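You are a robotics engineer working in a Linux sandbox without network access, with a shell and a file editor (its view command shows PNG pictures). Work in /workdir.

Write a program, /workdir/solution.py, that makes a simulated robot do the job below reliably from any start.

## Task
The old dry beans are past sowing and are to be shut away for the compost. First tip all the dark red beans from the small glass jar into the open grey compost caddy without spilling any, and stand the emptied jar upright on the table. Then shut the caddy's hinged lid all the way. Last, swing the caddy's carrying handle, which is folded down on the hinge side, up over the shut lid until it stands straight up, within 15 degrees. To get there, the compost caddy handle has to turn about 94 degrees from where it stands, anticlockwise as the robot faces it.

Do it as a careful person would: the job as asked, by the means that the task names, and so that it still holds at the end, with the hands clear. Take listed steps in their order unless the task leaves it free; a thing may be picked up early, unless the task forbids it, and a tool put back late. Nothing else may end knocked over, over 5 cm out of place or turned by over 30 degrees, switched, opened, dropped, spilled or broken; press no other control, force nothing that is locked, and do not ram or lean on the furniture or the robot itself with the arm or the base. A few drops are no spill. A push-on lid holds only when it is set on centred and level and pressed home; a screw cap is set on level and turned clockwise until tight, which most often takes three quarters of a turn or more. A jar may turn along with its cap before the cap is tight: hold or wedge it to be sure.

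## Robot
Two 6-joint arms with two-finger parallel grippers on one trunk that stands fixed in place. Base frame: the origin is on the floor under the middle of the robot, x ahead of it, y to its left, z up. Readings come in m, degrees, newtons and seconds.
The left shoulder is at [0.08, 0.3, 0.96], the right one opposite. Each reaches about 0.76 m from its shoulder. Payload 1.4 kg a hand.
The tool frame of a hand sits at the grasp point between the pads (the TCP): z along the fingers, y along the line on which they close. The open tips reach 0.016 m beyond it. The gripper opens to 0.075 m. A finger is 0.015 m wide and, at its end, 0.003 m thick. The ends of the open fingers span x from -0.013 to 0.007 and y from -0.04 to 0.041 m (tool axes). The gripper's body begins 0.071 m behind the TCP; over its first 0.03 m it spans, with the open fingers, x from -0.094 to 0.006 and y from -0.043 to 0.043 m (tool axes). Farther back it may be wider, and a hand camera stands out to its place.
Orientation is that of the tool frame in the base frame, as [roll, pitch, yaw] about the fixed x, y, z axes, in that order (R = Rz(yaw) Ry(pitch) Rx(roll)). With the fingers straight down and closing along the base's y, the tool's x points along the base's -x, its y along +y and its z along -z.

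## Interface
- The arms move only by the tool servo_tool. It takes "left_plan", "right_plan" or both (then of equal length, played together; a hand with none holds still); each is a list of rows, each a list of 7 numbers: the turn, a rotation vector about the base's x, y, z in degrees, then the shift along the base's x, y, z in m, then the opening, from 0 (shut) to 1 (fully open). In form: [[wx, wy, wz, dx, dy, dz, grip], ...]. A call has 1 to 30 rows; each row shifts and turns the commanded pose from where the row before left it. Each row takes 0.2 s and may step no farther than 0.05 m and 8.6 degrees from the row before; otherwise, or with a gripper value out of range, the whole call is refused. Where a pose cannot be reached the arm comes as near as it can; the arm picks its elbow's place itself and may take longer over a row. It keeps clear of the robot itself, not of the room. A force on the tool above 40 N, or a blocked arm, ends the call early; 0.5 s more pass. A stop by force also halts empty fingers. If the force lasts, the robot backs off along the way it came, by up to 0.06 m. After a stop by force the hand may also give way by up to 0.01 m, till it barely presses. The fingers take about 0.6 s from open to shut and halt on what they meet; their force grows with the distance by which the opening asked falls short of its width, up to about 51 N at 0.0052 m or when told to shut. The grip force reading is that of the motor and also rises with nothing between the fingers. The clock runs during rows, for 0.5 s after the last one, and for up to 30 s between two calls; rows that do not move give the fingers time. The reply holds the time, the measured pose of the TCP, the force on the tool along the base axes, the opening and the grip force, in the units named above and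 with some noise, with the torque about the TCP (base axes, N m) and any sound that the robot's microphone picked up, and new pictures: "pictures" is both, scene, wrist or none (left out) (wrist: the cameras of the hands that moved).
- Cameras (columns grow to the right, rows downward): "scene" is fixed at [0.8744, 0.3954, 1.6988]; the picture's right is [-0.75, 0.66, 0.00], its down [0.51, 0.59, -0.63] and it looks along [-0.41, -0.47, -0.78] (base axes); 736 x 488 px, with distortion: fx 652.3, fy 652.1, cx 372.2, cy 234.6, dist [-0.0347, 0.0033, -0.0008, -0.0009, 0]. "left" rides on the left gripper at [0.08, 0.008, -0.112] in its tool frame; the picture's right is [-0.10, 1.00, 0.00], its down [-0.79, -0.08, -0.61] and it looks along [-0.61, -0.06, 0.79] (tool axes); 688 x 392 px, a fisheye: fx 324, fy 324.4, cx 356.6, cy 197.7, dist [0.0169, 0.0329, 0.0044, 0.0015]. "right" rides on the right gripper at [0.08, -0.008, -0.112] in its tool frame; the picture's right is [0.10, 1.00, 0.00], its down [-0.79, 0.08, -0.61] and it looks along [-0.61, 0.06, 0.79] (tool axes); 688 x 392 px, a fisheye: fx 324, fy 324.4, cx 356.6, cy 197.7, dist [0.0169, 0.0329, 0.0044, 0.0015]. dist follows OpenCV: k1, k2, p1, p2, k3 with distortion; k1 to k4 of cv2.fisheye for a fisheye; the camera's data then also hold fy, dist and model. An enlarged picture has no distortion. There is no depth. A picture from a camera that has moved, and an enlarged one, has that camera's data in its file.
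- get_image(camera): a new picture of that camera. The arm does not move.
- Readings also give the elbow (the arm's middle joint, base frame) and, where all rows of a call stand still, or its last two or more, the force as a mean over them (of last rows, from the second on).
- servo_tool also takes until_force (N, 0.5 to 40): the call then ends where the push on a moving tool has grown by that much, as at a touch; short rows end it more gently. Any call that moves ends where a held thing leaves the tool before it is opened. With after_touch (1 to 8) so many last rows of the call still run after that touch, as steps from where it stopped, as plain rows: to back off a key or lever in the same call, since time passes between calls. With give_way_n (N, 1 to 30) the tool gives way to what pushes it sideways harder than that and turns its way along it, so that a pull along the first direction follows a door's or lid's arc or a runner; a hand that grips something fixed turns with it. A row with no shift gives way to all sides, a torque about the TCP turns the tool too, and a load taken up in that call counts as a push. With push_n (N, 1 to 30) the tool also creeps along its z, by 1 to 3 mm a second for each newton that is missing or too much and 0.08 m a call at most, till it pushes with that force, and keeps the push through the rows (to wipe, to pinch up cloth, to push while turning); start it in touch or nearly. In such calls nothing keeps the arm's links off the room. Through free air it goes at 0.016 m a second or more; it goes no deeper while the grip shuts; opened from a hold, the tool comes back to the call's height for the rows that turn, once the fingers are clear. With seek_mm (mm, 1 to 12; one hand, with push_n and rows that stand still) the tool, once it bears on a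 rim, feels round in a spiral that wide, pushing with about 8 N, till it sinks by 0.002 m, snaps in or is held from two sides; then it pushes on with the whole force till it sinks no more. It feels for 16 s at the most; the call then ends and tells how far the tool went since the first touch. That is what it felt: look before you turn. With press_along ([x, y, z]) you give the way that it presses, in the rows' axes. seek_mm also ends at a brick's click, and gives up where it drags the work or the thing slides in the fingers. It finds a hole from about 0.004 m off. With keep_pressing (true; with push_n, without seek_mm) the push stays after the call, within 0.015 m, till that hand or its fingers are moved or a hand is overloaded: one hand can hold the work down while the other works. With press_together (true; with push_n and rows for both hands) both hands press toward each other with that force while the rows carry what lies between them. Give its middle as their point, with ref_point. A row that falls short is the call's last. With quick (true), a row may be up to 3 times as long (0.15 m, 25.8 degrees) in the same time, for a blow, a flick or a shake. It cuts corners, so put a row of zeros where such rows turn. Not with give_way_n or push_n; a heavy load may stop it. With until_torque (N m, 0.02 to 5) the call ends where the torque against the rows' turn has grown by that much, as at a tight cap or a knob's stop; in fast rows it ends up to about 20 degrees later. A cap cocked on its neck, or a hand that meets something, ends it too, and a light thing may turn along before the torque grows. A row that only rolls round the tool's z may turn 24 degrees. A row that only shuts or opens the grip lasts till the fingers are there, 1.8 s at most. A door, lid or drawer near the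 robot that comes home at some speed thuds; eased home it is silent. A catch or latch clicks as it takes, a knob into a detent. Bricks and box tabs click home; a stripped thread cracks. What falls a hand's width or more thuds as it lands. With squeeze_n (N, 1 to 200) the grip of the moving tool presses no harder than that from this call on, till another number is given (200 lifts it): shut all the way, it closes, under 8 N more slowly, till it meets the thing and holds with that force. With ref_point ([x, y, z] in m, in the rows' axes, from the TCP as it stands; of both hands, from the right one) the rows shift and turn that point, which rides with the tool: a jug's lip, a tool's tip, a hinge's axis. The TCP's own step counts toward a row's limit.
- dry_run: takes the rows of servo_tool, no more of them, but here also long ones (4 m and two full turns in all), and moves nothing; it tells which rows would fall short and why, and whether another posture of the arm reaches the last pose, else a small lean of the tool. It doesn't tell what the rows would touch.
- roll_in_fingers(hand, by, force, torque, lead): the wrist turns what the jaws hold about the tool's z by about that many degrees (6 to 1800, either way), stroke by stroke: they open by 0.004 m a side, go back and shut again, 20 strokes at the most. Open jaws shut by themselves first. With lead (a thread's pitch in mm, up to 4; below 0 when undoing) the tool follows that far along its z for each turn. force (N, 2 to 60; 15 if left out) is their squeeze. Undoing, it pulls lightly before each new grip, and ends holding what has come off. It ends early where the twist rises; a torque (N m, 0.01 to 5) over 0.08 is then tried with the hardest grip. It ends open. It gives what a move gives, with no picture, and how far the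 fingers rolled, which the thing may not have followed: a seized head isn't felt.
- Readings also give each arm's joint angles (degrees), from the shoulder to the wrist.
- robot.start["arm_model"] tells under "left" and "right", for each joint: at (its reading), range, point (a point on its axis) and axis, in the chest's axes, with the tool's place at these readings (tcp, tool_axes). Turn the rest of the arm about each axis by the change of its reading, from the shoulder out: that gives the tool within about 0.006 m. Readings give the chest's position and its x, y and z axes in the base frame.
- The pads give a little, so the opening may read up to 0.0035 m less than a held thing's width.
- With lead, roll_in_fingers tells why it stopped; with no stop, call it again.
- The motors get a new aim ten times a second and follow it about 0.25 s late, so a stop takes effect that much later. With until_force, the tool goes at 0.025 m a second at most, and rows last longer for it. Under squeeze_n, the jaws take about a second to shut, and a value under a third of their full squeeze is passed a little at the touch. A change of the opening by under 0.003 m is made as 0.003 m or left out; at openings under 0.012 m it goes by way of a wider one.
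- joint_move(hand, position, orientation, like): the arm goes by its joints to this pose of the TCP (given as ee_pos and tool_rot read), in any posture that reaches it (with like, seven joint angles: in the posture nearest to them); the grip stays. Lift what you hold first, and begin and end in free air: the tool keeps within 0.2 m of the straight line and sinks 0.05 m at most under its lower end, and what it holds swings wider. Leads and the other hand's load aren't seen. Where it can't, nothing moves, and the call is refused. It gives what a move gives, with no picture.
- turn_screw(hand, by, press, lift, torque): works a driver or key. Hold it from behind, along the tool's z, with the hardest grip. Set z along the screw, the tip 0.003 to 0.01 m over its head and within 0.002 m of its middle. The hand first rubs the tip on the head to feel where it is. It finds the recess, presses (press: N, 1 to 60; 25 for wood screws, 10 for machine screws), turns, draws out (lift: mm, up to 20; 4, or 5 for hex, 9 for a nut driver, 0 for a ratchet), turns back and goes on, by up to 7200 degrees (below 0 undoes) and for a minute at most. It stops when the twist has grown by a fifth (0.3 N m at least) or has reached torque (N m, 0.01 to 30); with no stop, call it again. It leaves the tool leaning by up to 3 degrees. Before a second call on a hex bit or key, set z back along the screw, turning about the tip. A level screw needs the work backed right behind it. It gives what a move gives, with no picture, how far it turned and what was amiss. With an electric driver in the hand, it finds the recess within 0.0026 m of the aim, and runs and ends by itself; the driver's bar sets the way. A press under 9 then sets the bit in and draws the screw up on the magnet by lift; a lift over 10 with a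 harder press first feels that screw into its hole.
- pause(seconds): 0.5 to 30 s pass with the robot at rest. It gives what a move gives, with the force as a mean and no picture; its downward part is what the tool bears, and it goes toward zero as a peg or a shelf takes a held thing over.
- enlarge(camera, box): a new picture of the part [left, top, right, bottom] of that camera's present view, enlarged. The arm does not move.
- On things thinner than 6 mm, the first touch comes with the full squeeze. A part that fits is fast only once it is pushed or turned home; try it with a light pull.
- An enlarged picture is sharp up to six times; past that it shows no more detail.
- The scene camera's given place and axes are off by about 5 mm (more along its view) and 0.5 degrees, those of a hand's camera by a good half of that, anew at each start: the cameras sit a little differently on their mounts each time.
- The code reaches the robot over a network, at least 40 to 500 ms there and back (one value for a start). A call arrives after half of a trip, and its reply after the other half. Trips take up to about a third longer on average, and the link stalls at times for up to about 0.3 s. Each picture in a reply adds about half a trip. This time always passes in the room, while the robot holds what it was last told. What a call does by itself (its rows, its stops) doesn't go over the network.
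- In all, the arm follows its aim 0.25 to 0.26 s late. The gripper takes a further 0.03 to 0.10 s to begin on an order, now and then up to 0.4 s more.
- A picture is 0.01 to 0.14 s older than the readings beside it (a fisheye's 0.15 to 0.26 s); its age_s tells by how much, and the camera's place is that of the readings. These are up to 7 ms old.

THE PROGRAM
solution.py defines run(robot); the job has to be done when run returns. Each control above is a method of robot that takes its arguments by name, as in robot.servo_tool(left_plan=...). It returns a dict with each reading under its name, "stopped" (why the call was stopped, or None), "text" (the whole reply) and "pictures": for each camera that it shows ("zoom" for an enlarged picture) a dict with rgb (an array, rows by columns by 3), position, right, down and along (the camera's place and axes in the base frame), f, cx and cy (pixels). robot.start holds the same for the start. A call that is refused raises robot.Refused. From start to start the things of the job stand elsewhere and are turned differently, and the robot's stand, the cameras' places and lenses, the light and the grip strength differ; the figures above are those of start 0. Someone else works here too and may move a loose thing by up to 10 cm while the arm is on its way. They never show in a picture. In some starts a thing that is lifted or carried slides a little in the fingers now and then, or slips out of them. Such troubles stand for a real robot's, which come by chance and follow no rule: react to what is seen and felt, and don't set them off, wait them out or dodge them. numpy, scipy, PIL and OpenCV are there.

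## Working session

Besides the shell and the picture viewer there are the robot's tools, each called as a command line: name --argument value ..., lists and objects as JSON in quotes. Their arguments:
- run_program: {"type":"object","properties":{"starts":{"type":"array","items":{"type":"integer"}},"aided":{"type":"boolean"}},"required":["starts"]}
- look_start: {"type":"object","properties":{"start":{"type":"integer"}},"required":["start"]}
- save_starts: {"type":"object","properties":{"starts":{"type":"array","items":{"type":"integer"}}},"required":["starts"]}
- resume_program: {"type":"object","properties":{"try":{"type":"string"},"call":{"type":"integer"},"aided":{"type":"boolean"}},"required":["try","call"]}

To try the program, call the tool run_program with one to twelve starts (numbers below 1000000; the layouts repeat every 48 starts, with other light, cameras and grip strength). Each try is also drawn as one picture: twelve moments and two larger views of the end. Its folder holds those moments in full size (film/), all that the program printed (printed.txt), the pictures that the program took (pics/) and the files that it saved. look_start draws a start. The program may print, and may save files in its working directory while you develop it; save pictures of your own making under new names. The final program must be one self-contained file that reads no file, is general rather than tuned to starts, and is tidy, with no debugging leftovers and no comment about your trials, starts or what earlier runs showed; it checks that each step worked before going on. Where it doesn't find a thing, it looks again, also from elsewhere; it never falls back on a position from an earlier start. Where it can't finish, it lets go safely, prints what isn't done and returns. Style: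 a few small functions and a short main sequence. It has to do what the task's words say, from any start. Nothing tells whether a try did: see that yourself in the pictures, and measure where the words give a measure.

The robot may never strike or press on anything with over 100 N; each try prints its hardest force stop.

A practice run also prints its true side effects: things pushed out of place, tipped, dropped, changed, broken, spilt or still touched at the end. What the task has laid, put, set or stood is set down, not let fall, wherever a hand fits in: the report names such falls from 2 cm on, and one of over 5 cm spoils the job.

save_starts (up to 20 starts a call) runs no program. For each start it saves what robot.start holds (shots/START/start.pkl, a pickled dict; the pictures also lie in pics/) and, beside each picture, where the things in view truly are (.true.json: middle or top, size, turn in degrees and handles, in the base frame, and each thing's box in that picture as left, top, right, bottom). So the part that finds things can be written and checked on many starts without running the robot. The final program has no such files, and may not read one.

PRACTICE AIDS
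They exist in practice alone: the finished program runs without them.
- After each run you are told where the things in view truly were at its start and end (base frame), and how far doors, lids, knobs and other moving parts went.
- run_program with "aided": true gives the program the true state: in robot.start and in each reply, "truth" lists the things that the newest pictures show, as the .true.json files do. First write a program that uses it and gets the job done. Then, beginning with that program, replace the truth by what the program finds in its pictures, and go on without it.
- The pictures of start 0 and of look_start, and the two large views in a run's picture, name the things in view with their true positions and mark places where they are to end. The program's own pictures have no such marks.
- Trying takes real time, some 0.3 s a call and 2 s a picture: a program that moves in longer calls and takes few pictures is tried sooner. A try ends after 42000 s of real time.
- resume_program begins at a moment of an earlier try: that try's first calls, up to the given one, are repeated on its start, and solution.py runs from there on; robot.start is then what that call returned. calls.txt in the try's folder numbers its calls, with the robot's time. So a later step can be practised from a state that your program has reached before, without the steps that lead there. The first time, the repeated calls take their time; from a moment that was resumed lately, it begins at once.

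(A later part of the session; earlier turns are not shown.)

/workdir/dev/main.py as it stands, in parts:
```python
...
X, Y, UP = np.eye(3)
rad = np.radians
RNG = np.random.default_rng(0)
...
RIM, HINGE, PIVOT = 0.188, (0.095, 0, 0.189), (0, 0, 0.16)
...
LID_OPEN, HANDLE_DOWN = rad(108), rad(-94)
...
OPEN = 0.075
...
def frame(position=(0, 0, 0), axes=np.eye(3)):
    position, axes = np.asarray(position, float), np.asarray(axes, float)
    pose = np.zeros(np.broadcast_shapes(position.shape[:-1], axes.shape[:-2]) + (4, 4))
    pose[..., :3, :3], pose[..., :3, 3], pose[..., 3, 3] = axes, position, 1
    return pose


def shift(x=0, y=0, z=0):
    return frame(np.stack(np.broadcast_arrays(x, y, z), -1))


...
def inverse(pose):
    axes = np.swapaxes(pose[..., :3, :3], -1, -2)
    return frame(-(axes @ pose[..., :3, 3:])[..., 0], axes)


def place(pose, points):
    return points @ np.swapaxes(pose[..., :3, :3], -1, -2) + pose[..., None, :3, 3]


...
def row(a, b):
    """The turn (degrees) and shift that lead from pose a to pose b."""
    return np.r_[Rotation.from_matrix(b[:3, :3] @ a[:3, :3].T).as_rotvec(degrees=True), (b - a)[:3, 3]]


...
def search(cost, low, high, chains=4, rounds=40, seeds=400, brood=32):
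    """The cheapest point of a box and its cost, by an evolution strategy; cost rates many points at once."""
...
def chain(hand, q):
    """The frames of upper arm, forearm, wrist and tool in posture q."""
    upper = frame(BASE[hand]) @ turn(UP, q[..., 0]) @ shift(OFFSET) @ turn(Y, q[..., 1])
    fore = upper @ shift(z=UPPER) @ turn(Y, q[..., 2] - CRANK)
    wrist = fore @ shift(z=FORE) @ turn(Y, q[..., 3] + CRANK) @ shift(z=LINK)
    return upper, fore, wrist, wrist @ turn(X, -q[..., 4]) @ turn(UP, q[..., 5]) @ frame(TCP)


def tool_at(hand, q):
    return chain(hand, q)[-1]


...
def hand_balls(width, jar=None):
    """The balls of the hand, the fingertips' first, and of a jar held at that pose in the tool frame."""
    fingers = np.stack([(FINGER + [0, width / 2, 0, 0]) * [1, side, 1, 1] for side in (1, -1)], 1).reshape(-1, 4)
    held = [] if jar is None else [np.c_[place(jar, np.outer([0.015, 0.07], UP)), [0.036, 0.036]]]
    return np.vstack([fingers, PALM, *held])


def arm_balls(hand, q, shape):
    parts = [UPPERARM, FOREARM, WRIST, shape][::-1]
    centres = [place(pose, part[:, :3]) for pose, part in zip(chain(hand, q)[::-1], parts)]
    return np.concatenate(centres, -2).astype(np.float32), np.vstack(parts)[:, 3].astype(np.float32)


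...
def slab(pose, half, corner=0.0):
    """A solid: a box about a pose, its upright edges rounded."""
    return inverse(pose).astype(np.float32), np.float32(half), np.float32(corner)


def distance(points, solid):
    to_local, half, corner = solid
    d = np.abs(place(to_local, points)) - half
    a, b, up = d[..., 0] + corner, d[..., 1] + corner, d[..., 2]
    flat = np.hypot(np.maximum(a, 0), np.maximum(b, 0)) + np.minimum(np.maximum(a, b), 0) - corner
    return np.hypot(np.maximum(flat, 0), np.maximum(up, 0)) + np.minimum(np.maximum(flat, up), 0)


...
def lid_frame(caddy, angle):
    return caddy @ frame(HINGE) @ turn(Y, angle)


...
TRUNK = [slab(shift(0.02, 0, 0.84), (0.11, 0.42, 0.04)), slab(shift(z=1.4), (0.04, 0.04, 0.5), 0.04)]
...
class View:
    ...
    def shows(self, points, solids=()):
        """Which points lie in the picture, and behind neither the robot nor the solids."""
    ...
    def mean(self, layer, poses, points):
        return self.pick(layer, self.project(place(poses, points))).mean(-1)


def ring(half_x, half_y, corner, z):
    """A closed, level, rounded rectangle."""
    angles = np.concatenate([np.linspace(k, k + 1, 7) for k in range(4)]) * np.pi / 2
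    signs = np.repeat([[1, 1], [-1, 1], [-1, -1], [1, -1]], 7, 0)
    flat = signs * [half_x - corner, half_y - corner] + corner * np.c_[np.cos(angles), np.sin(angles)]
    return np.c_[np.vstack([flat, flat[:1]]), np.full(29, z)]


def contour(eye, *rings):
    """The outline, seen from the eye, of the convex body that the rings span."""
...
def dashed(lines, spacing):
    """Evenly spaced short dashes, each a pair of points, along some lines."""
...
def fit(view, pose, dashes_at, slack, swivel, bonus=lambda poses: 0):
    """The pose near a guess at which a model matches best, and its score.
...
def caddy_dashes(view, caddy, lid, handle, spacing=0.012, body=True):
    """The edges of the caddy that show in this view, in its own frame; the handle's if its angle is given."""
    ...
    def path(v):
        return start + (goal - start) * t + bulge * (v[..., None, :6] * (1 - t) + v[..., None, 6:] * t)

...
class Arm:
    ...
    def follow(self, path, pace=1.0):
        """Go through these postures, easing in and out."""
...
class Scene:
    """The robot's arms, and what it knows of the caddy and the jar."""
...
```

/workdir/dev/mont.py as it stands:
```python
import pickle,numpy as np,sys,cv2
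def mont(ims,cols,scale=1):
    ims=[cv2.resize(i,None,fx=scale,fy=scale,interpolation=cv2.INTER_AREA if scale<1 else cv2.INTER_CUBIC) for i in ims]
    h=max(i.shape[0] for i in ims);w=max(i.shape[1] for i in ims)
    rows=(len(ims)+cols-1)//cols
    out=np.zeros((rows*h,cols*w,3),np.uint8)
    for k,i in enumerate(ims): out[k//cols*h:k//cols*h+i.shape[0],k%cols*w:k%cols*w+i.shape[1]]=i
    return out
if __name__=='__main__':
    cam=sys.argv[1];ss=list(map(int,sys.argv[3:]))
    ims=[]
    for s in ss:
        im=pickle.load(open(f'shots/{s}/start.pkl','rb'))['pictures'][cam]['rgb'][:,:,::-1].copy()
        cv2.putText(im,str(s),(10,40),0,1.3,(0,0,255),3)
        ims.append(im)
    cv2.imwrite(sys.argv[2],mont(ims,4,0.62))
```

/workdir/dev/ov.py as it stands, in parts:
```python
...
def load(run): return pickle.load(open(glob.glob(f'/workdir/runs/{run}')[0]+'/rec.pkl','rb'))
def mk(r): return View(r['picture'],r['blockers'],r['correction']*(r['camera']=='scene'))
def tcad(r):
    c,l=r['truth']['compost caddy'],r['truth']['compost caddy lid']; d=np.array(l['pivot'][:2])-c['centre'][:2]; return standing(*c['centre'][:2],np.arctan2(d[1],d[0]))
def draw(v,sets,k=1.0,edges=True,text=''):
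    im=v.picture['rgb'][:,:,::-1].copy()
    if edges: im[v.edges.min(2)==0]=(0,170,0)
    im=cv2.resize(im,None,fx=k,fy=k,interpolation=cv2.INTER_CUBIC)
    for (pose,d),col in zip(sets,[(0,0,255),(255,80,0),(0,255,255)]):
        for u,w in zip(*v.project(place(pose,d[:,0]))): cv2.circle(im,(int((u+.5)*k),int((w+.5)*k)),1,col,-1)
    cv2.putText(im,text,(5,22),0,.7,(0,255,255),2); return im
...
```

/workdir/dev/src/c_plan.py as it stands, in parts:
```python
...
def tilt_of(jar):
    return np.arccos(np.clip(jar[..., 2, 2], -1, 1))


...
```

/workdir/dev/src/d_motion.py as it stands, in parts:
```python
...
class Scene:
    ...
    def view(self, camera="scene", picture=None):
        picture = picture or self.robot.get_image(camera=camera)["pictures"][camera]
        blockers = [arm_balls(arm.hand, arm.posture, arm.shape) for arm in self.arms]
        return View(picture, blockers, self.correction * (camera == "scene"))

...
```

View /workdir/runs/020_start0/film.png

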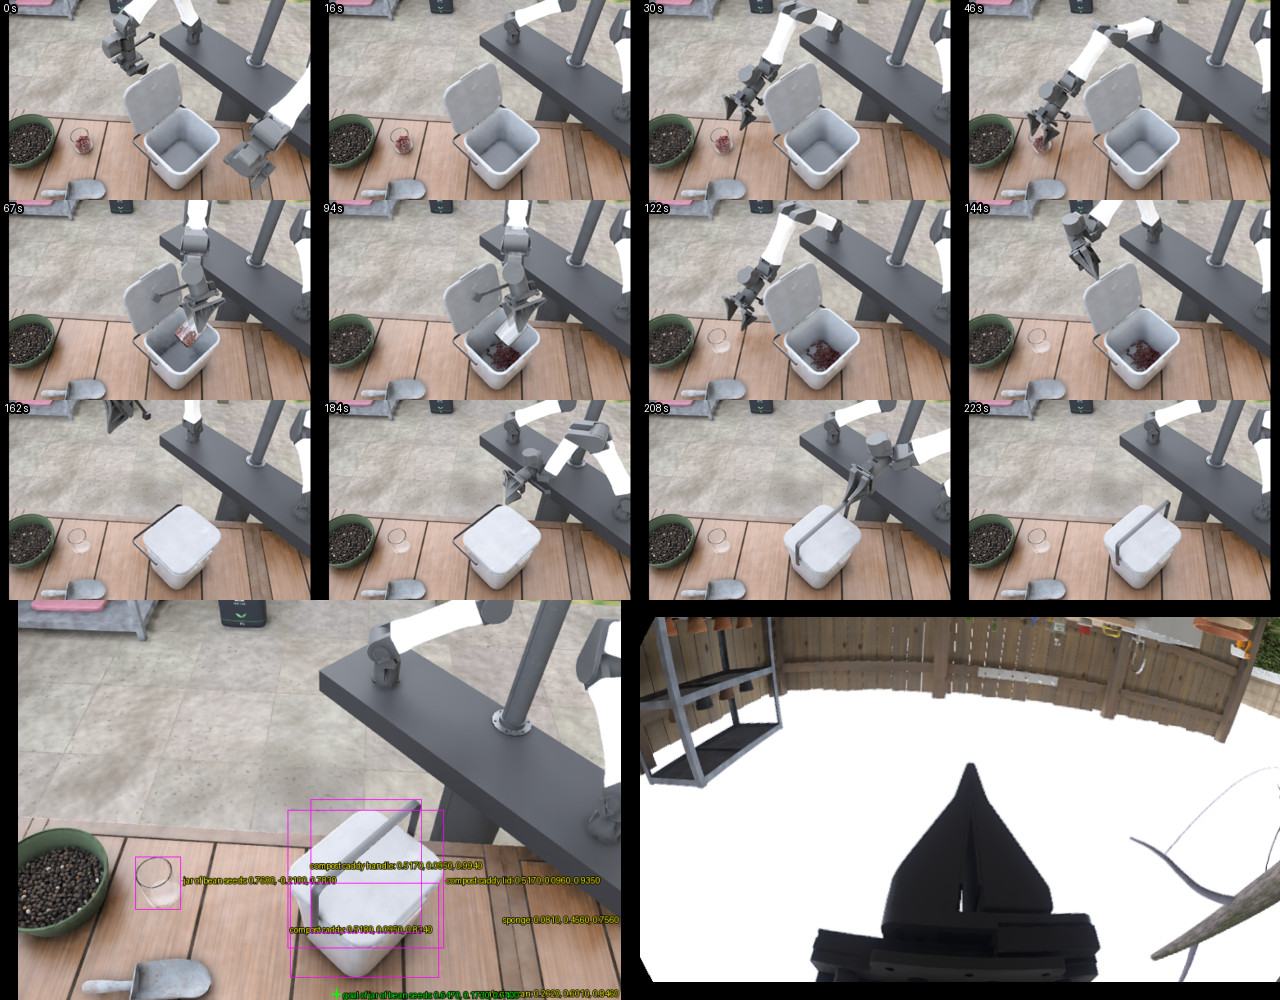

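```bash
cd /workdir/dev; cat > g4.py <<'E'
from ov import *
np.set_printoptions(precision=0,suppress=True,linewidth=200)
ims=[]
for run in ('020*t0','020*t1','020*25','020*30'):
    R=[r for r in load(run) if r['camera']!='scene' and r['held'] is not None and r['step']=='tip_beans']
    for r in R[-4:-1]:
        v=mk(r); t=tcad(r); tj=np.array(r['truth']['jar of bean seeds']['centre']); jc=place(r['held'],.043*UP[None])[0]
        def rel(c): return ((jc-place(c,RIM*UP[None])[0])-(tj-place(t,RIM*UP[None])[0]))*1e3
        o='%s %d tilt %3.0f true %s prior %s'%(run,r['n'],np.degrees(tilt_of(r['held'])),r['truth']['jar of bean seeds']['tilt'],rel(r['caddy']))
        for k in range(3):
            c=frame(RNG.normal(size=3)*.01*(k>0))@r['caddy']
            p,s=fit(v,c,lambda at:caddy_dashes(v,at,LID_OPEN,HANDLE_DOWN,.005),[.025]*3,[.08]*3)
            o+=' | %s %.2f tilt %.0f'%(rel(p),s,np.degrees(np.arccos(r['held'][:3,2]@p[:3,2])))
        print(o)
        ims.append(draw(v,[(p,caddy_dashes(v,p,LID_OPEN,HANDLE_DOWN,.006))],.9,edges=True,text='%s %d'%(run,r['n'])))
cv2.imwrite('v.png',mont(ims,3))
E
OMP_NUM_THREADS=1 python g4.py; python - <<'E'
import json,pickle,numpy as np,glob
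L=pickle.load(open('/workdir/dev/layouts.pkl','rb'))
for s in range(48):
    f=glob.glob(f'/workdir/shots/{s}/pics/*scene*.true.json')[0]; T=json.load(open(f)); T=T if isinstance(T,list) else T.get('things',T)
    t=[x for x in T if 'table' in x['name']][0]
    if s==0: print(t)
    c=np.array(t.get('top',t.get('centre'))[:2]); y=np.radians(t['yaw']); R=np.array([[np.cos(y),np.sin(y)],[-np.sin(y),np.cos(y)]])
    j=np.array(L[s]['jar'][:2]); d=j-[.06,-.3]; r=np.linalg.norm(d)
    m=lambda p:(np.array(t['size'][:2])/2-np.abs(R@(p-c))).min()*1e3
    print(s,'r%.3f m%.0f'%(r,m(j)),('fetched m%.0f'%m(j-d/r*(r-.69)) if r>.7 else ''),end='; ')
E
```

```text
020*t0 29 tilt  65 true 63 prior [-10.   4.   7.] | [5. 3. 9.] 0.55 tilt 66 | [-2.  2.  4.] 0.57 tilt 68 | [ 7.  3. 12.] 0.54 tilt 67
020*t0 33 tilt 102 true 100 prior [-14.   5.   7.] | [-4. -2. -3.] 0.55 tilt 103 | [-4. -2. -6.] 0.54 tilt 105 | [-5. -2. -3.] 0.53 tilt 104
020*t0 37 tilt 121 true 119 prior [-15.   5.   7.] | [-2. -2. -4.] 0.55 tilt 119 | [-2. -3. -7.] 0.53 tilt 121 | [-3. -3. -7.] 0.55 tilt 121
020*t1 52 tilt  66 true 62 prior [-7. -3. 11.] | [0. 2. 5.] 0.43 tilt 68 | [-0.  4.  8.] 0.42 tilt 68 | [ 4. -5.  1.] 0.44 tilt 66
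020*t1 58 tilt 103 true 98 prior [-8. -5. 13.] | [-8. -9. -1.] 0.40 tilt 104 | [-7. -8.  2.] 0.39 tilt 103 | [-9. -8.  6.] 0.38 tilt 103
020*t1 63 tilt 120 true 116 prior [-13. -13.  11.] | [-18. -11.  17.] 0.62 tilt 121 | [-19. -10.  24.] 0.63 tilt 117 | [-27. -11.  25.] 0.58 tilt 121
020*25 30 tilt  65 true 65 prior [3. 5. 7.] | [ 1. -6. -5.] 0.65 tilt 66 | [ 2. -6. -6.] 0.66 tilt 66 | [-6. -3. -3.] 0.57 tilt 65
020*25 35 tilt 103 true 103 prior [0. 6. 9.] | [-1. -5. -3.] 0.48 tilt 105 | [-1. -5.  0.] 0.47 tilt 103 | [-9. 12. 39.] 0.35 tilt 102
020*25 38 tilt 121 true 122 prior [-2.  7. 10.] | [ 1. -7. -2.] 0.50 tilt 121 | [ 2. -8.  0.] 0.48 tilt 120 | [ 3. -9. -0.] 0.48 tilt 119
020*30 29 tilt  66 true 64 prior [-4. 10. 17.] | [-8. -4. 12.] 0.50 tilt 68 | [-5. -2.  7.] 0.50 tilt 69 | [-6. -2.  9.] 0.43 tilt 69
020*30 34 tilt 103 true 102 prior [-6.  8. 12.] | [-9. -1. -7.] 0.57 tilt 104 | [-9. -1. -6.] 0.54 tilt 104 | [-9. -1. -7.] 0.56 tilt 103
020*30 42 tilt 121 true 118 prior [-8.  7. 10.] | [-11.  -1.   6.] 0.51 tilt 120 | [-23.  15.  43.] 0.39 tilt 121 | [-10.  -0.   1.] 0.53 tilt 123
{'name': 'patio table', 'top': [0.647, 0.173, 0.74], 'size': [2.08, 0.69], 'yaw': -45.0}
0 r0.705 m155 fetched m143; 1 r0.687 m120 ; 2 r0.746 m263 fetched m213; 3 r0.638 m122 ; 4 r0.760 m239 fetched m180; 5 r0.643 m177 ; 6 r0.747 m223 fetched m174; 7 r0.601 m99 ; 8 r0.548 m28 ; 9 r0.730 m217 fetched m183; Traceback (most recent call last):
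  File "<stdin>", line 5, in <module>
IndexError: list index out of range
```

View /workdir/dev/v.png

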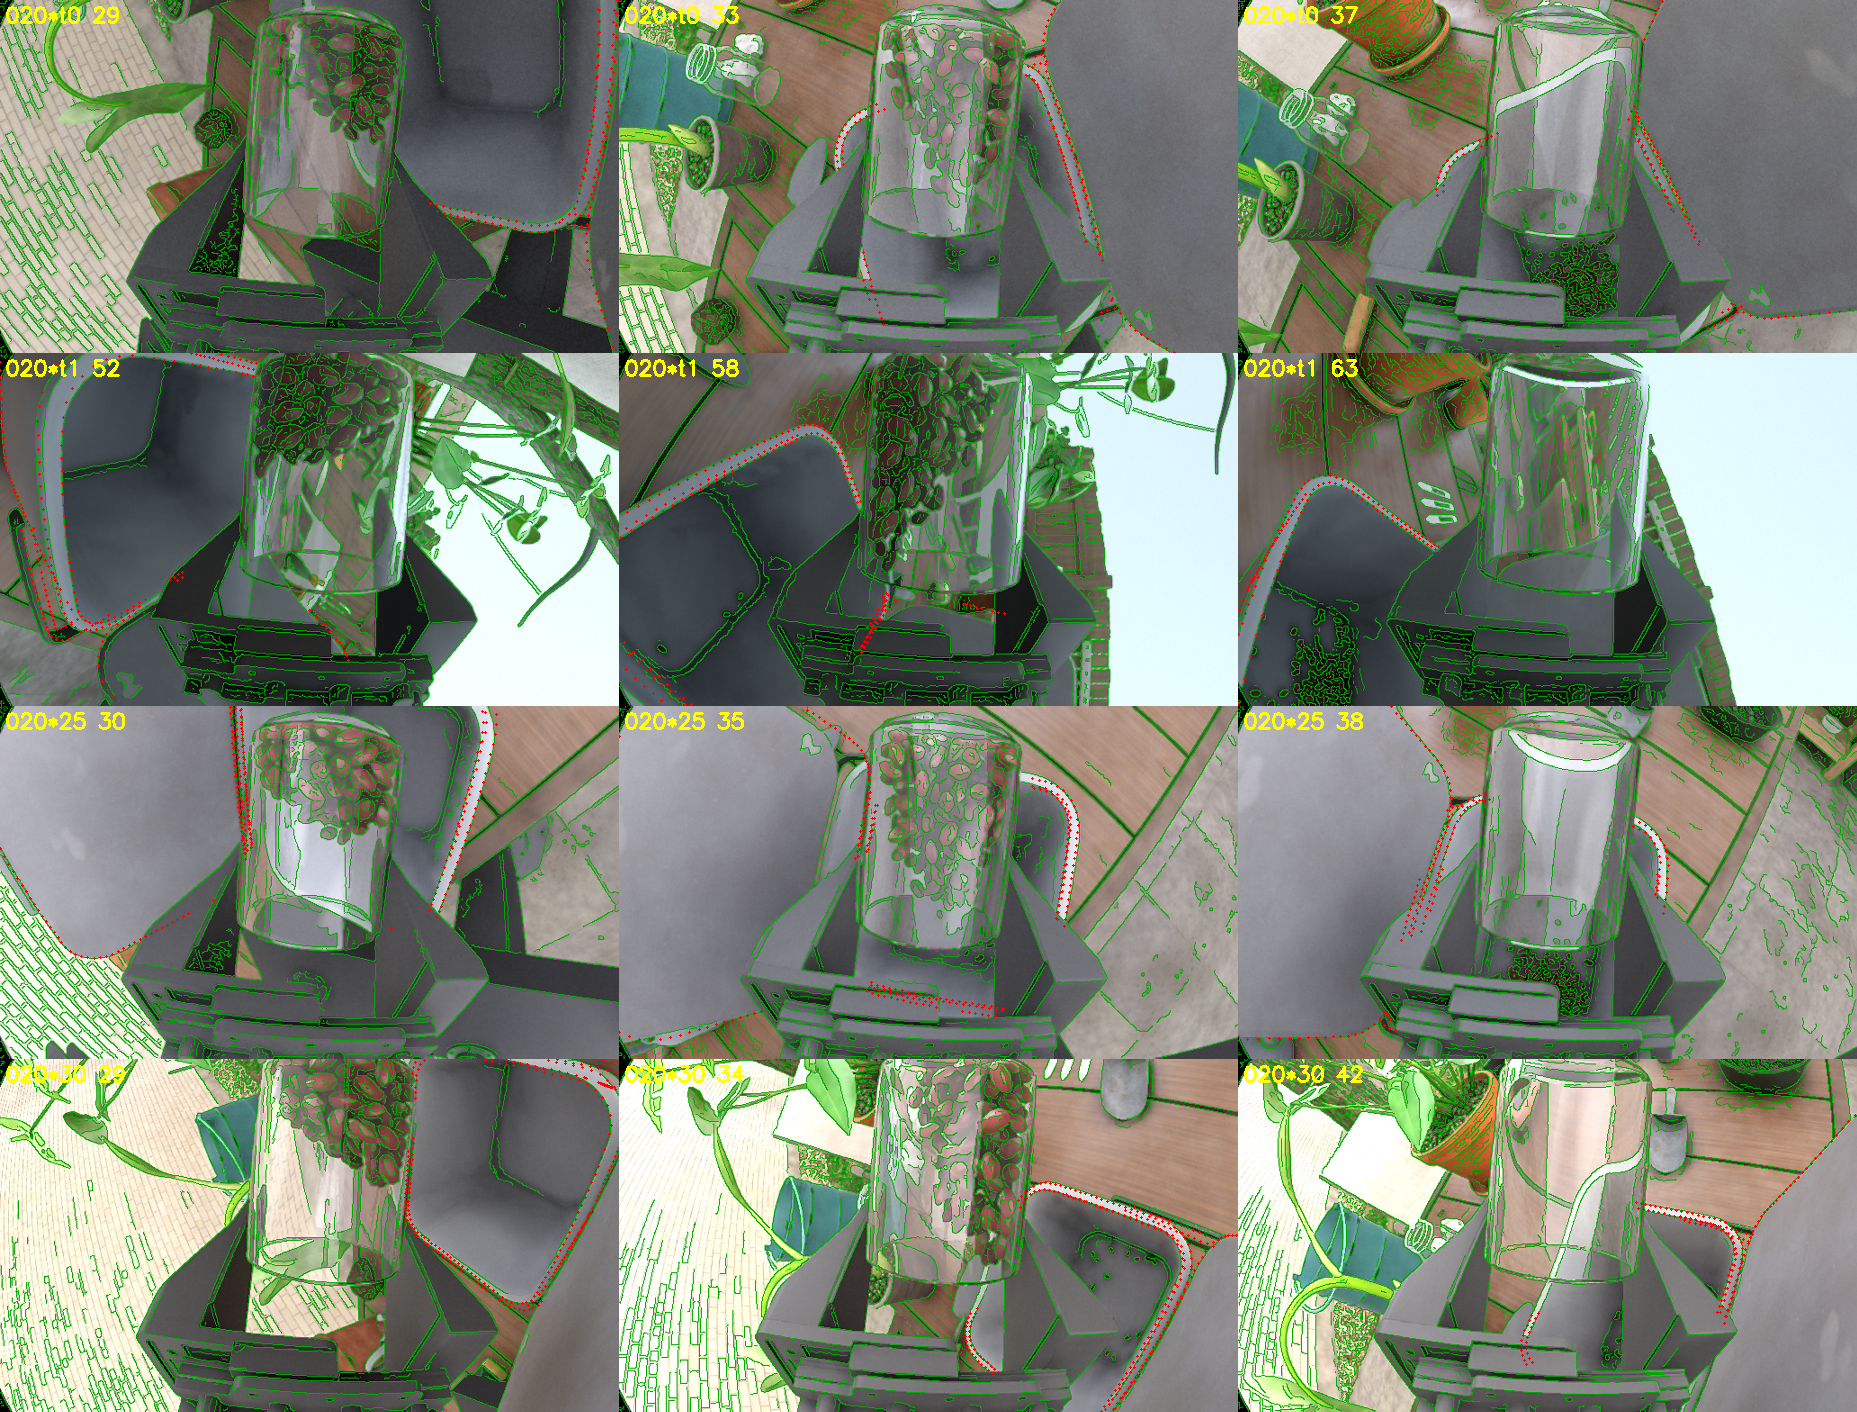

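```bash
cd /workdir/dev; cat > g5.py <<'E'
from ov import *
from scipy.optimize import minimize
V=[]
for run in ('020*t0','020*t1','020*25','020*30'):
    R=[r for r in load(run) if r['camera']!='scene' and r['held'] is not None and r['step']=='tip_beans']
    for r in R[-4:-1]: V.append((mk(r),r['caddy']))
def dashes(view,caddy,P):
    ix,iy,ic,ox,oy,oc,z0=P
    eye = place(inverse(caddy), view.eye[None])[0]
    cover = lid_frame(frame(), LID_OPEN) @ shift(-0.095)
    lines = [contour(eye, place(cover, ring(0.095, 0.108, 0.036, 0.001)), place(cover, ring(0.093, 0.106, 0.036, 0.009))),
                  contour(eye, ring(ox,oy,oc,z0), ring(ox,oy,oc, 0.186)), ring(ix,iy,ic, RIM)]
    solids = [slab(caddy @ shift(z=0.09), (0.07, 0.083, 0.09), 0.026), slab(caddy @ shift(z=0.176), (0.089, 0.102, 0.009), 0.03),
              slab(caddy @ cover @ shift(z=0.005), (0.091, 0.104, 0.006), 0.034)]
    d = dashed(lines, .005)
    return d[view.shows(place(caddy, d[:, 0]), solids)]
base=np.array([.087,.1,.028,.095,.108,.036,.181])
def score(P):
    return np.array([max(fit(v,c,lambda at:dashes(v,at,P),[.015]*3,[.06]*3)[1] for _ in range(2)) for v,c in V])
np.set_printoptions(precision=3,suppress=True,linewidth=200)
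for name,d in (('base',[0]*7),('in-1.5',[-1.5,-1.5,0,0,0,0,0]),('in-3',[-3,-3,0,0,0,0,0]),('in-4.5',[-4.5,-4.5,0,0,0,0,0]),('in-3 c-4',[-3,-3,-4,0,0,0,0]),('in-3 c+4',[-3,-3,4,0,0,0,0]),('in-3 oc-4',[-3,-3,0,0,0,-4,0]),('in-3 o+1.5',[-1.5,-1.5,0,1.5,1.5,0,0]),('in-3 z',[-3,-3,0,0,0,0,4])):
    s=score(base+np.array(d)/1e3); print(name,'%.3f'%s.mean(),s.round(2),flush=True)
E
OMP_NUM_THREADS=1 python g5.py
```

```text
base 0.602 [0.67 0.58 0.54 0.59 0.5  0.72 0.71 0.56 0.59 0.57 0.6  0.59]
in-1.5 0.621 [0.66 0.61 0.61 0.55 0.59 0.71 0.68 0.58 0.61 0.61 0.63 0.63]
in-3 0.545 [0.58 0.52 0.57 0.45 0.45 0.68 0.63 0.5  0.51 0.54 0.53 0.57]
in-4.5 0.505 [0.5  0.41 0.53 0.43 0.39 0.57 0.63 0.51 0.52 0.49 0.53 0.54]
in-3 c-4 0.548 [0.57 0.53 0.58 0.45 0.43 0.67 0.62 0.53 0.55 0.54 0.53 0.56]
in-3 c+4 0.545 [0.59 0.44 0.57 0.46 0.48 0.72 0.62 0.49 0.51 0.55 0.52 0.58]
in-3 oc-4 0.543 [0.58 0.5  0.56 0.46 0.46 0.68 0.62 0.49 0.5  0.54 0.53 0.59]
in-3 o+1.5 0.577 [0.69 0.63 0.65 0.45 0.47 0.67 0.6  0.5  0.58 0.55 0.52 0.6 ]
in-3 z 0.542 [0.56 0.44 0.54 0.5  0.44 0.72 0.6  0.51 0.54 0.56 0.52 0.57]
```

```bash
cd /workdir/dev; cat > x3.py <<'E'
import sys,pickle; sys.path.insert(0,'/workdir/dev')
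from main import *
np.set_printoptions(precision=1,suppress=True,linewidth=200)
def run(robot):
    sc=Scene(robot); a=sc.arms[1]
    L=open('log.txt','w')
    def show(t,o):
        ex=[l for l in o['text'].split('\n') if l and not l.startswith(('time_s','left_','right_','chest'))]
        print(t,np.array(o['right_ee_pos'])*1e3,np.array(o['right_joint angles'])[[0,1,3,4,5,6]],[e[:300] for e in ex if 'truth' not in e],file=L,flush=True)
    a.follow([rad([-15,45,60,-5,0,0])],1.0); show('go',a.reply)
    o=robot.servo_tool(right_plan=[[0,0,0,.02,0,0,1]]*8+[[0,0,0,0,0,.01,1]]*3); show('out 160 up 30',o)
    o=robot.servo_tool(right_plan=[[0,0,0,-.02,0,0,1]]*8); show('back 160',o)
    def jm(q):
        p=tool_at('right',q); return robot.joint_move(hand='right',position=p[:3,3].tolist(),orientation=Rotation.from_matrix(p[:3,:3]).as_euler('xyz',degrees=True).tolist())
    q0=rad([0,0,100,30,0,0]); show('jm',jm(q0))
    out=[]
    for k in range(260):
        q=rad(RNG.uniform([-60,-60,100,-85,-85,-115],[90,40,170,85,85,115]))
        p=tool_at('right',q)
        if p[2,3]<.82: continue
        P=tool_at('right',np.linspace(q0,q,25)); rows=[[*map(float,row(x,y)),1] for x,y in zip(P,P[1:])]
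        try: o=robot.dry_run(right_plan=rows); out.append((q,o['text']))
        except robot.Refused as e: out.append((q,'REFUSED '+str(e)))
    pickle.dump((q0,out),open('dry.pkl','wb'))
E
cat > ../solution.py <<'E'
import sys; sys.path.insert(0,'/workdir/dev')
from x3 import run
E
```

```text
(no output)
```

run_program --starts '[22]' --aided true

```text
start 22: the program ran to its end; ended at 64 s after 235 calls; force stops 0; side effects: none; picture: runs/023_start22/film.png
truly, at the start (base frame, m): jar of bean seeds middle [0.82, -0.293, 0.783], turned -1.0 degrees; compost caddy middle [0.493, 0.147, 0.834], turned -111.0 degrees; patio table top [0.718, 0.103, 0.74], turned -45.0 degrees; compost caddy lid middle [0.615, 0.101, 1.019], turned to 108.0 degrees (shut 0.0, open 108.0); compost caddy handle middle [0.581, 0.114, 0.893], turned to -94.0 degrees (shut -94.0, open 94.0); sponge middle [0.152, 0.385, 0.756]; watering can middle [0.332, 0.53, 0.846], turned 135.0 degrees; garden trowel middle [0.647, 0.358, 0.755], turned -37.0 degrees; leaf stalk middle [0.65, 0.54, 1.02], turned to -0.0 degrees (shut 0.0, open 60.0); elephant ear bulb middle [0.443, 0.717, 0.789], turned 115.0 degrees
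truly, at the end (base frame, m): jar of bean seeds middle [0.82, -0.293, 0.783], turned -1.0 degrees; compost caddy middle [0.493, 0.147, 0.834], turned -111.0 degrees; patio table top [0.718, 0.103, 0.74], turned -45.0 degrees; compost caddy lid middle [0.615, 0.101, 1.019], turned to 108.0 degrees (shut 0.0, open 108.0); compost caddy handle middle [0.581, 0.114, 0.893], turned to -94.0 degrees (shut -94.0, open 94.0); sponge middle [0.152, 0.385, 0.756]; watering can middle [0.332, 0.53, 0.846], turned 135.0 degrees; garden trowel middle [0.647, 0.358, 0.755], turned -37.0 degrees; leaf stalk middle [0.65, 0.54, 1.02], turned to -0.0 degrees (shut 0.0, open 60.0); elephant ear bulb middle [0.443, 0.717, 0.789], turned 115.0 degrees
truly, parts that move: compost caddy lid turns from 0 (shut) to 108 (open) degrees: 108 at the start, 108 to 108 on the way, 108 at the end; compost caddy handle turns from -94 (shut) to 94 (open) degrees: -94 at the start, -94 to -94 on the way, -94 at the end; leaf stalk turns from 0 (shut) to 60 (open) degrees: -0 at the start, -0 to -0 on the way, -0 at the end
```

```bash
cd /workdir; cat runs/023_start22/log.txt; python - <<'E'
import pickle,numpy as np
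q0,out=pickle.load(open('/workdir/runs/023_start22/dry.pkl','rb'))
print(len(out))
for q,t in out[:12]: print(np.degrees(q).round(),t[:260].replace('\n',' | '))
E
```

```text
go [ 721.9 -475.4 1059.8] [-14.9  44.1  60.7  -4.8  89.9  -0.1] ["right joints allow a turn about the tool's z of: [110.0, -110.0]"]
out 160 up 30 [ 770.3 -478.1 1070.9] [-13.8  66.5  18.1  13.3  91.1   0. ] ['right hand out of reach, approached as far as the arm can: row 3 (row 3: the arm is stretched; short by 0.014 m and 0.0 degrees)', "right joints allow a turn about the tool's z of: [30.0, -40.0]"]
back 160 [ 615.2 -478.2 1057.8] [-18.7  20.1  98.3 -18.1  86.7  -0.4] ["right joints allow a turn about the tool's z of: [120.0, -110.0]"]
jm [ 490.1 -299.8 1055. ] [-0.1  0.3 99.3 29.9 89.6 -0.1] []
231
[ 36. -33. 103. -82.  53.  95.] every row is in reach
[  31.   13.  138.   74.   54. -114.] right hand would fall short: row 22, 23, 24 (row 22: the arm would meet the robot's body; short by 0.014 m and 4.0 degrees; no clear posture reaches the last pose from here)
[ 69. -57. 151. -55.  62.  10.] every row is in reach
[-15. -18. 102. -64.  29.  34.] every row is in reach
[ 32. -22. 170.  82.  32.  35.] right hand would fall short: row 16, 17, 18, 19, 20, 21, 22, 23, 24 (row 16: the arm would meet the robot's body; short by 0.017 m and 3.0 degrees; no clear posture reaches the last pose from here)
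[ 43. -21. 109.  38.   4. -44.] every row is in reach
[ 29. -26. 127.  66. -46.  28.] every row is in reach
[ -47.   23.  155.  -44.   64. -102.] every row is in reach
[ -10.  -45.  132.   50.  -46. -103.] every row is in reach
[  1. -40. 106.  14. -34.  40.] every row is in reach
[-30.  34. 126. -67.  22.  98.] every row is in reach
[ 82. -14. 153.  -0.   5.  66.] right hand would fall short: row 22, 23, 24 (row 22: the arm would meet the robot's body; short by 0.012 m and 1.0 degrees; no clear posture reaches the last pose from here)
```

```bash
cd /workdir/dev; cat > g6.py <<'E'
import pickle,re,sys
from main import *
np.set_printoptions(precision=0,suppress=True,linewidth=200)
q0,out=pickle.load(open('/workdir/runs/023_start22/dry.pkl','rb'))
sh=hand_balls(OPEN)
def feats(q):
    c,r=arm_balls('right',q,sh); n=len(sh); up,fore,wr,tool=chain('right',q)
    d=lambda s,k=n:(distance(c[:k],s)-r[:k]).min()*1e3
    return np.array([d(slab(up@shift(z=.12),(.03,.03,.13),.03)), d(slab(fore@shift(-.015,0,.1),(.03,.03,.12),.03)), d(slab(shift(.06,-.3,.91),(.04,.04,.07),.04),n+3), d(TRUNK[0],n+8), d(TRUNK[1],n+8), (np.linalg.norm(c[:,None]-(cl:=arm_balls('left',rad([0,26.7,93.3,60,0,0]),sh))[0][None],axis=-1)-r[:,None]-cl[1][None]).min()*1e3])
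ok=[]
for q,t in out:
    m=re.search(r'\(row (\d+): ([^;]*)',t); Q=np.linspace(q0,q,25)
    k=int(m.group(1)) if m else 25
    ok+= [feats(x) for x in Q[max(k-6,0):k]]
    if m: print(np.degrees(Q[k]),m.group(2)[8:30],feats(Q[k]))
ok=np.array(ok); print(np.sort(ok,0)[[0,2,5,10,20,40]])
E
python g6.py
```

```text
[  28.   12.  135.   70.   49. -105.] would meet the robot's [ 66.  32.  70.  -6. 149. 359.]
[ 22. -14. 147.  64.  21.  23.] would meet the robot's [ 16.  32.  15.  -8. 147. 414.]
[ 75. -13. 149.   2.   5.  60.] would meet the robot's [146.  59. 132. -23.  19. 214.]
[  2.  11. 139.  64. -52.  42.] would meet the robot's [  1.  36.  10.  36. 237. 488.]
[-22.  22. 136.  44.  -2. -36.] would meet the robot's [ 82.  42.  80.  32. 295. 536.]
[ -8. -16. 165.  11. -39. -57.] would meet the robot's [ 64.  59.  63.  22. 205. 519.]
[ 73. -37. 109. -36.  15.  12.] would meet the robot's [248.  57. 285. 242.  19. 327.]
[ 80. -22. 137.  17.  57. -78.] would meet the robot's [178.  60. 179. 101. -45. 219.]
[ 69.  20. 145.  76.  69.  55.] would meet the robot's [ 51.  26.  49. -28.  20. 296.]
[ 47.  -9. 143.  40.  47. -57.] would meet the robot's [ 95.  48.  93.  -2.  75. 303.]
[ 78.  16. 130.  -8.  56. -83.] would meet the robot's [221.  66. 211. -20. -26. 132.]
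[ 42. -11. 143.  62.   0.  36.] would meet the robot's [ 30.  33.  32. -23. 143. 371.]
[-38. -28. 148.  67. -26. -58.] would meet the robot's [ 10.  31.  16.  20. 150. 482.]
[ 59.  19. 124.  -1.  48.  36.] would meet the robot's [183.  64. 200.   6.  63. 150.]
[ 44.  11. 132.  57.  37. -49.] would meet the robot's [ 74.  38.  79. -12.  97. 305.]
[-27.  -1. 153.  35.  65.  14.] would meet the robot's [ 10.  53.  13.  53. 227. 448.]
[ 44.  12. 127.  48.  11. -17.] would meet the robot's [ 70.  41.  83.  26. 145. 277.]
[  80.  -21.  112.   64.   67. -104.] would meet the robot's [174.  38. 197. 191. -49. 257.]
[-29.   3. 153.  19. -50. -84.] would meet the robot's [112.  58. 105.  14. 242. 530.]
[ 34.  -8. 150.  42.  40. -39.] would meet the robot's [ 32.  46.  20. -22. 119. 361.]
[-15.  11. 133.  62.  -7. -18.] would meet the robot's [ 34.  33.  58.  26. 255. 526.]
[ 46. -11. 146.  20.  37. -54.] would meet the robot's [137.  55. 136.  11.  92. 300.]
[-30. -41. 141.  55.  53.   2.] would meet the robot's [ 12.  41.  33. 125. 148. 476.]
[ 47. -14. 160.  -7.  50. -98.] would meet the robot's [107.  65.  84.   4.  96. 282.]
[ 24.  -0. 160.  -6.  56.   5.] would meet the robot's [ 65.  66.  31. -20. 130. 357.]
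[ 42.   6. 132.  53.  26. -43.] would meet the robot's [ 82.  39.  89.  -8. 118. 308.]
[ 39.  -3. 154.  -5.  66. -15.] would meet the robot's [107.  67.  81.   2.  69. 303.]
[-18.  14. 142.  53. -49.  45.] would meet the robot's [ 28.  42.  20.  13. 266. 529.]
[ 67.  24. 115.  48. -52.  71.] would meet the robot's [198.  45. 208. -21.  82. 186.]
[ 74. -23. 128. -29.  74. -28.] would meet the robot's [238.  68. 215. 222. -44. 207.]
[  1.  26. 129.  64.  12. -17.] would meet the robot's [ 32.  32.  60.  24. 246. 455.]
[ 70. -18. 153.  64. -43. -99.] would meet the robot's [ 10.  34.  11.   6.  92. 336.]
[ 68.  -4. 154. -18.  37.  51.] would meet the robot's [124.  64. 112. -24.   4. 213.]
[-42. -33. 152.  56. -17.  66.] would meet the robot's [ 28.  37.  22. -22. 132. 464.]
[ 49.  -7. 155.  12. -61.  31.] would meet the robot's [ 94.  62.  57.  -9. 154. 339.]
[-24.  16. 134.  62.  16. -45.] would meet the robot's [ 70.  33.  56.  26. 279. 526.]
[ 34. -18. 150.  50.  48. -72.] would meet the robot's [ 54.  43.  57.  -6. 116. 363.]
[ 41. -15. 138.  55.  30. -14.] would meet the robot's [  6.  38.  14.  18. 110. 325.]
[ -8.  22. 130.  74. -31.  57.] would meet the robot's [ 65.  27.  63.  12. 247. 494.]
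[ 28. -45. 139.  55. -32.   4.] would meet the robot's [  4.  39.  23. 123. 206. 431.]
[  5.  11. 138.  52.  30. -24.] would meet the robot's [ 22.  40.  31.  35. 212. 414.]
[ 16.  11. 137.  50.  28. -22.] would meet the robot's [ 27.  41.  36.  22. 192. 386.]
[-13. -29. 142.  51.  40.  -3.] would meet the robot's [ -1.  42.   8. 103. 192. 453.]
[-39.  10. 139.  65. -56.  51.] would meet the robot's [ 11.  36.  16.   9. 271. 539.]
[ 51. -12. 136.  66. -48.  32.] would meet the robot's [  4.  34.  13.  72. 149. 331.]
[  9.  21. 136.  57. -31.  45.] would meet the robot's [ 53.  37.  54.  27. 213. 447.]
[ 82.  11. 122.  68.  33. -35.] would meet the robot's [ 66.  31.  84. -21. -24. 194.]
[-25.  14. 132.  63. -16. -12.] would meet the robot's [ 32.  33.  62.  13. 275. 534.]
[ 44. -36. 143.  44.  -4.   9.] would meet the robot's [  6.  43.   8.  66. 151. 353.]
[-12.   9. 136.  61.  34. -19.] would meet the robot's [  6.  35.  22.  47. 237. 463.]
[ 62.  26. 100. -42.  22. -46.] would meet the other a [249.  55. 307. 208. 116.  15.]
[[ 11.  14.  17. -20. -44.  28.]
 [ 13.  21.  20. -20. -38.  39.]
 [ 16.  22.  23. -17. -31.  52.]
 [ 20.  22.  28. -13. -20.  65.]
 [ 27.  24.  33.  -8.  -6. 106.]
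 [ 37.  27.  44.   7.   9. 131.]]
```

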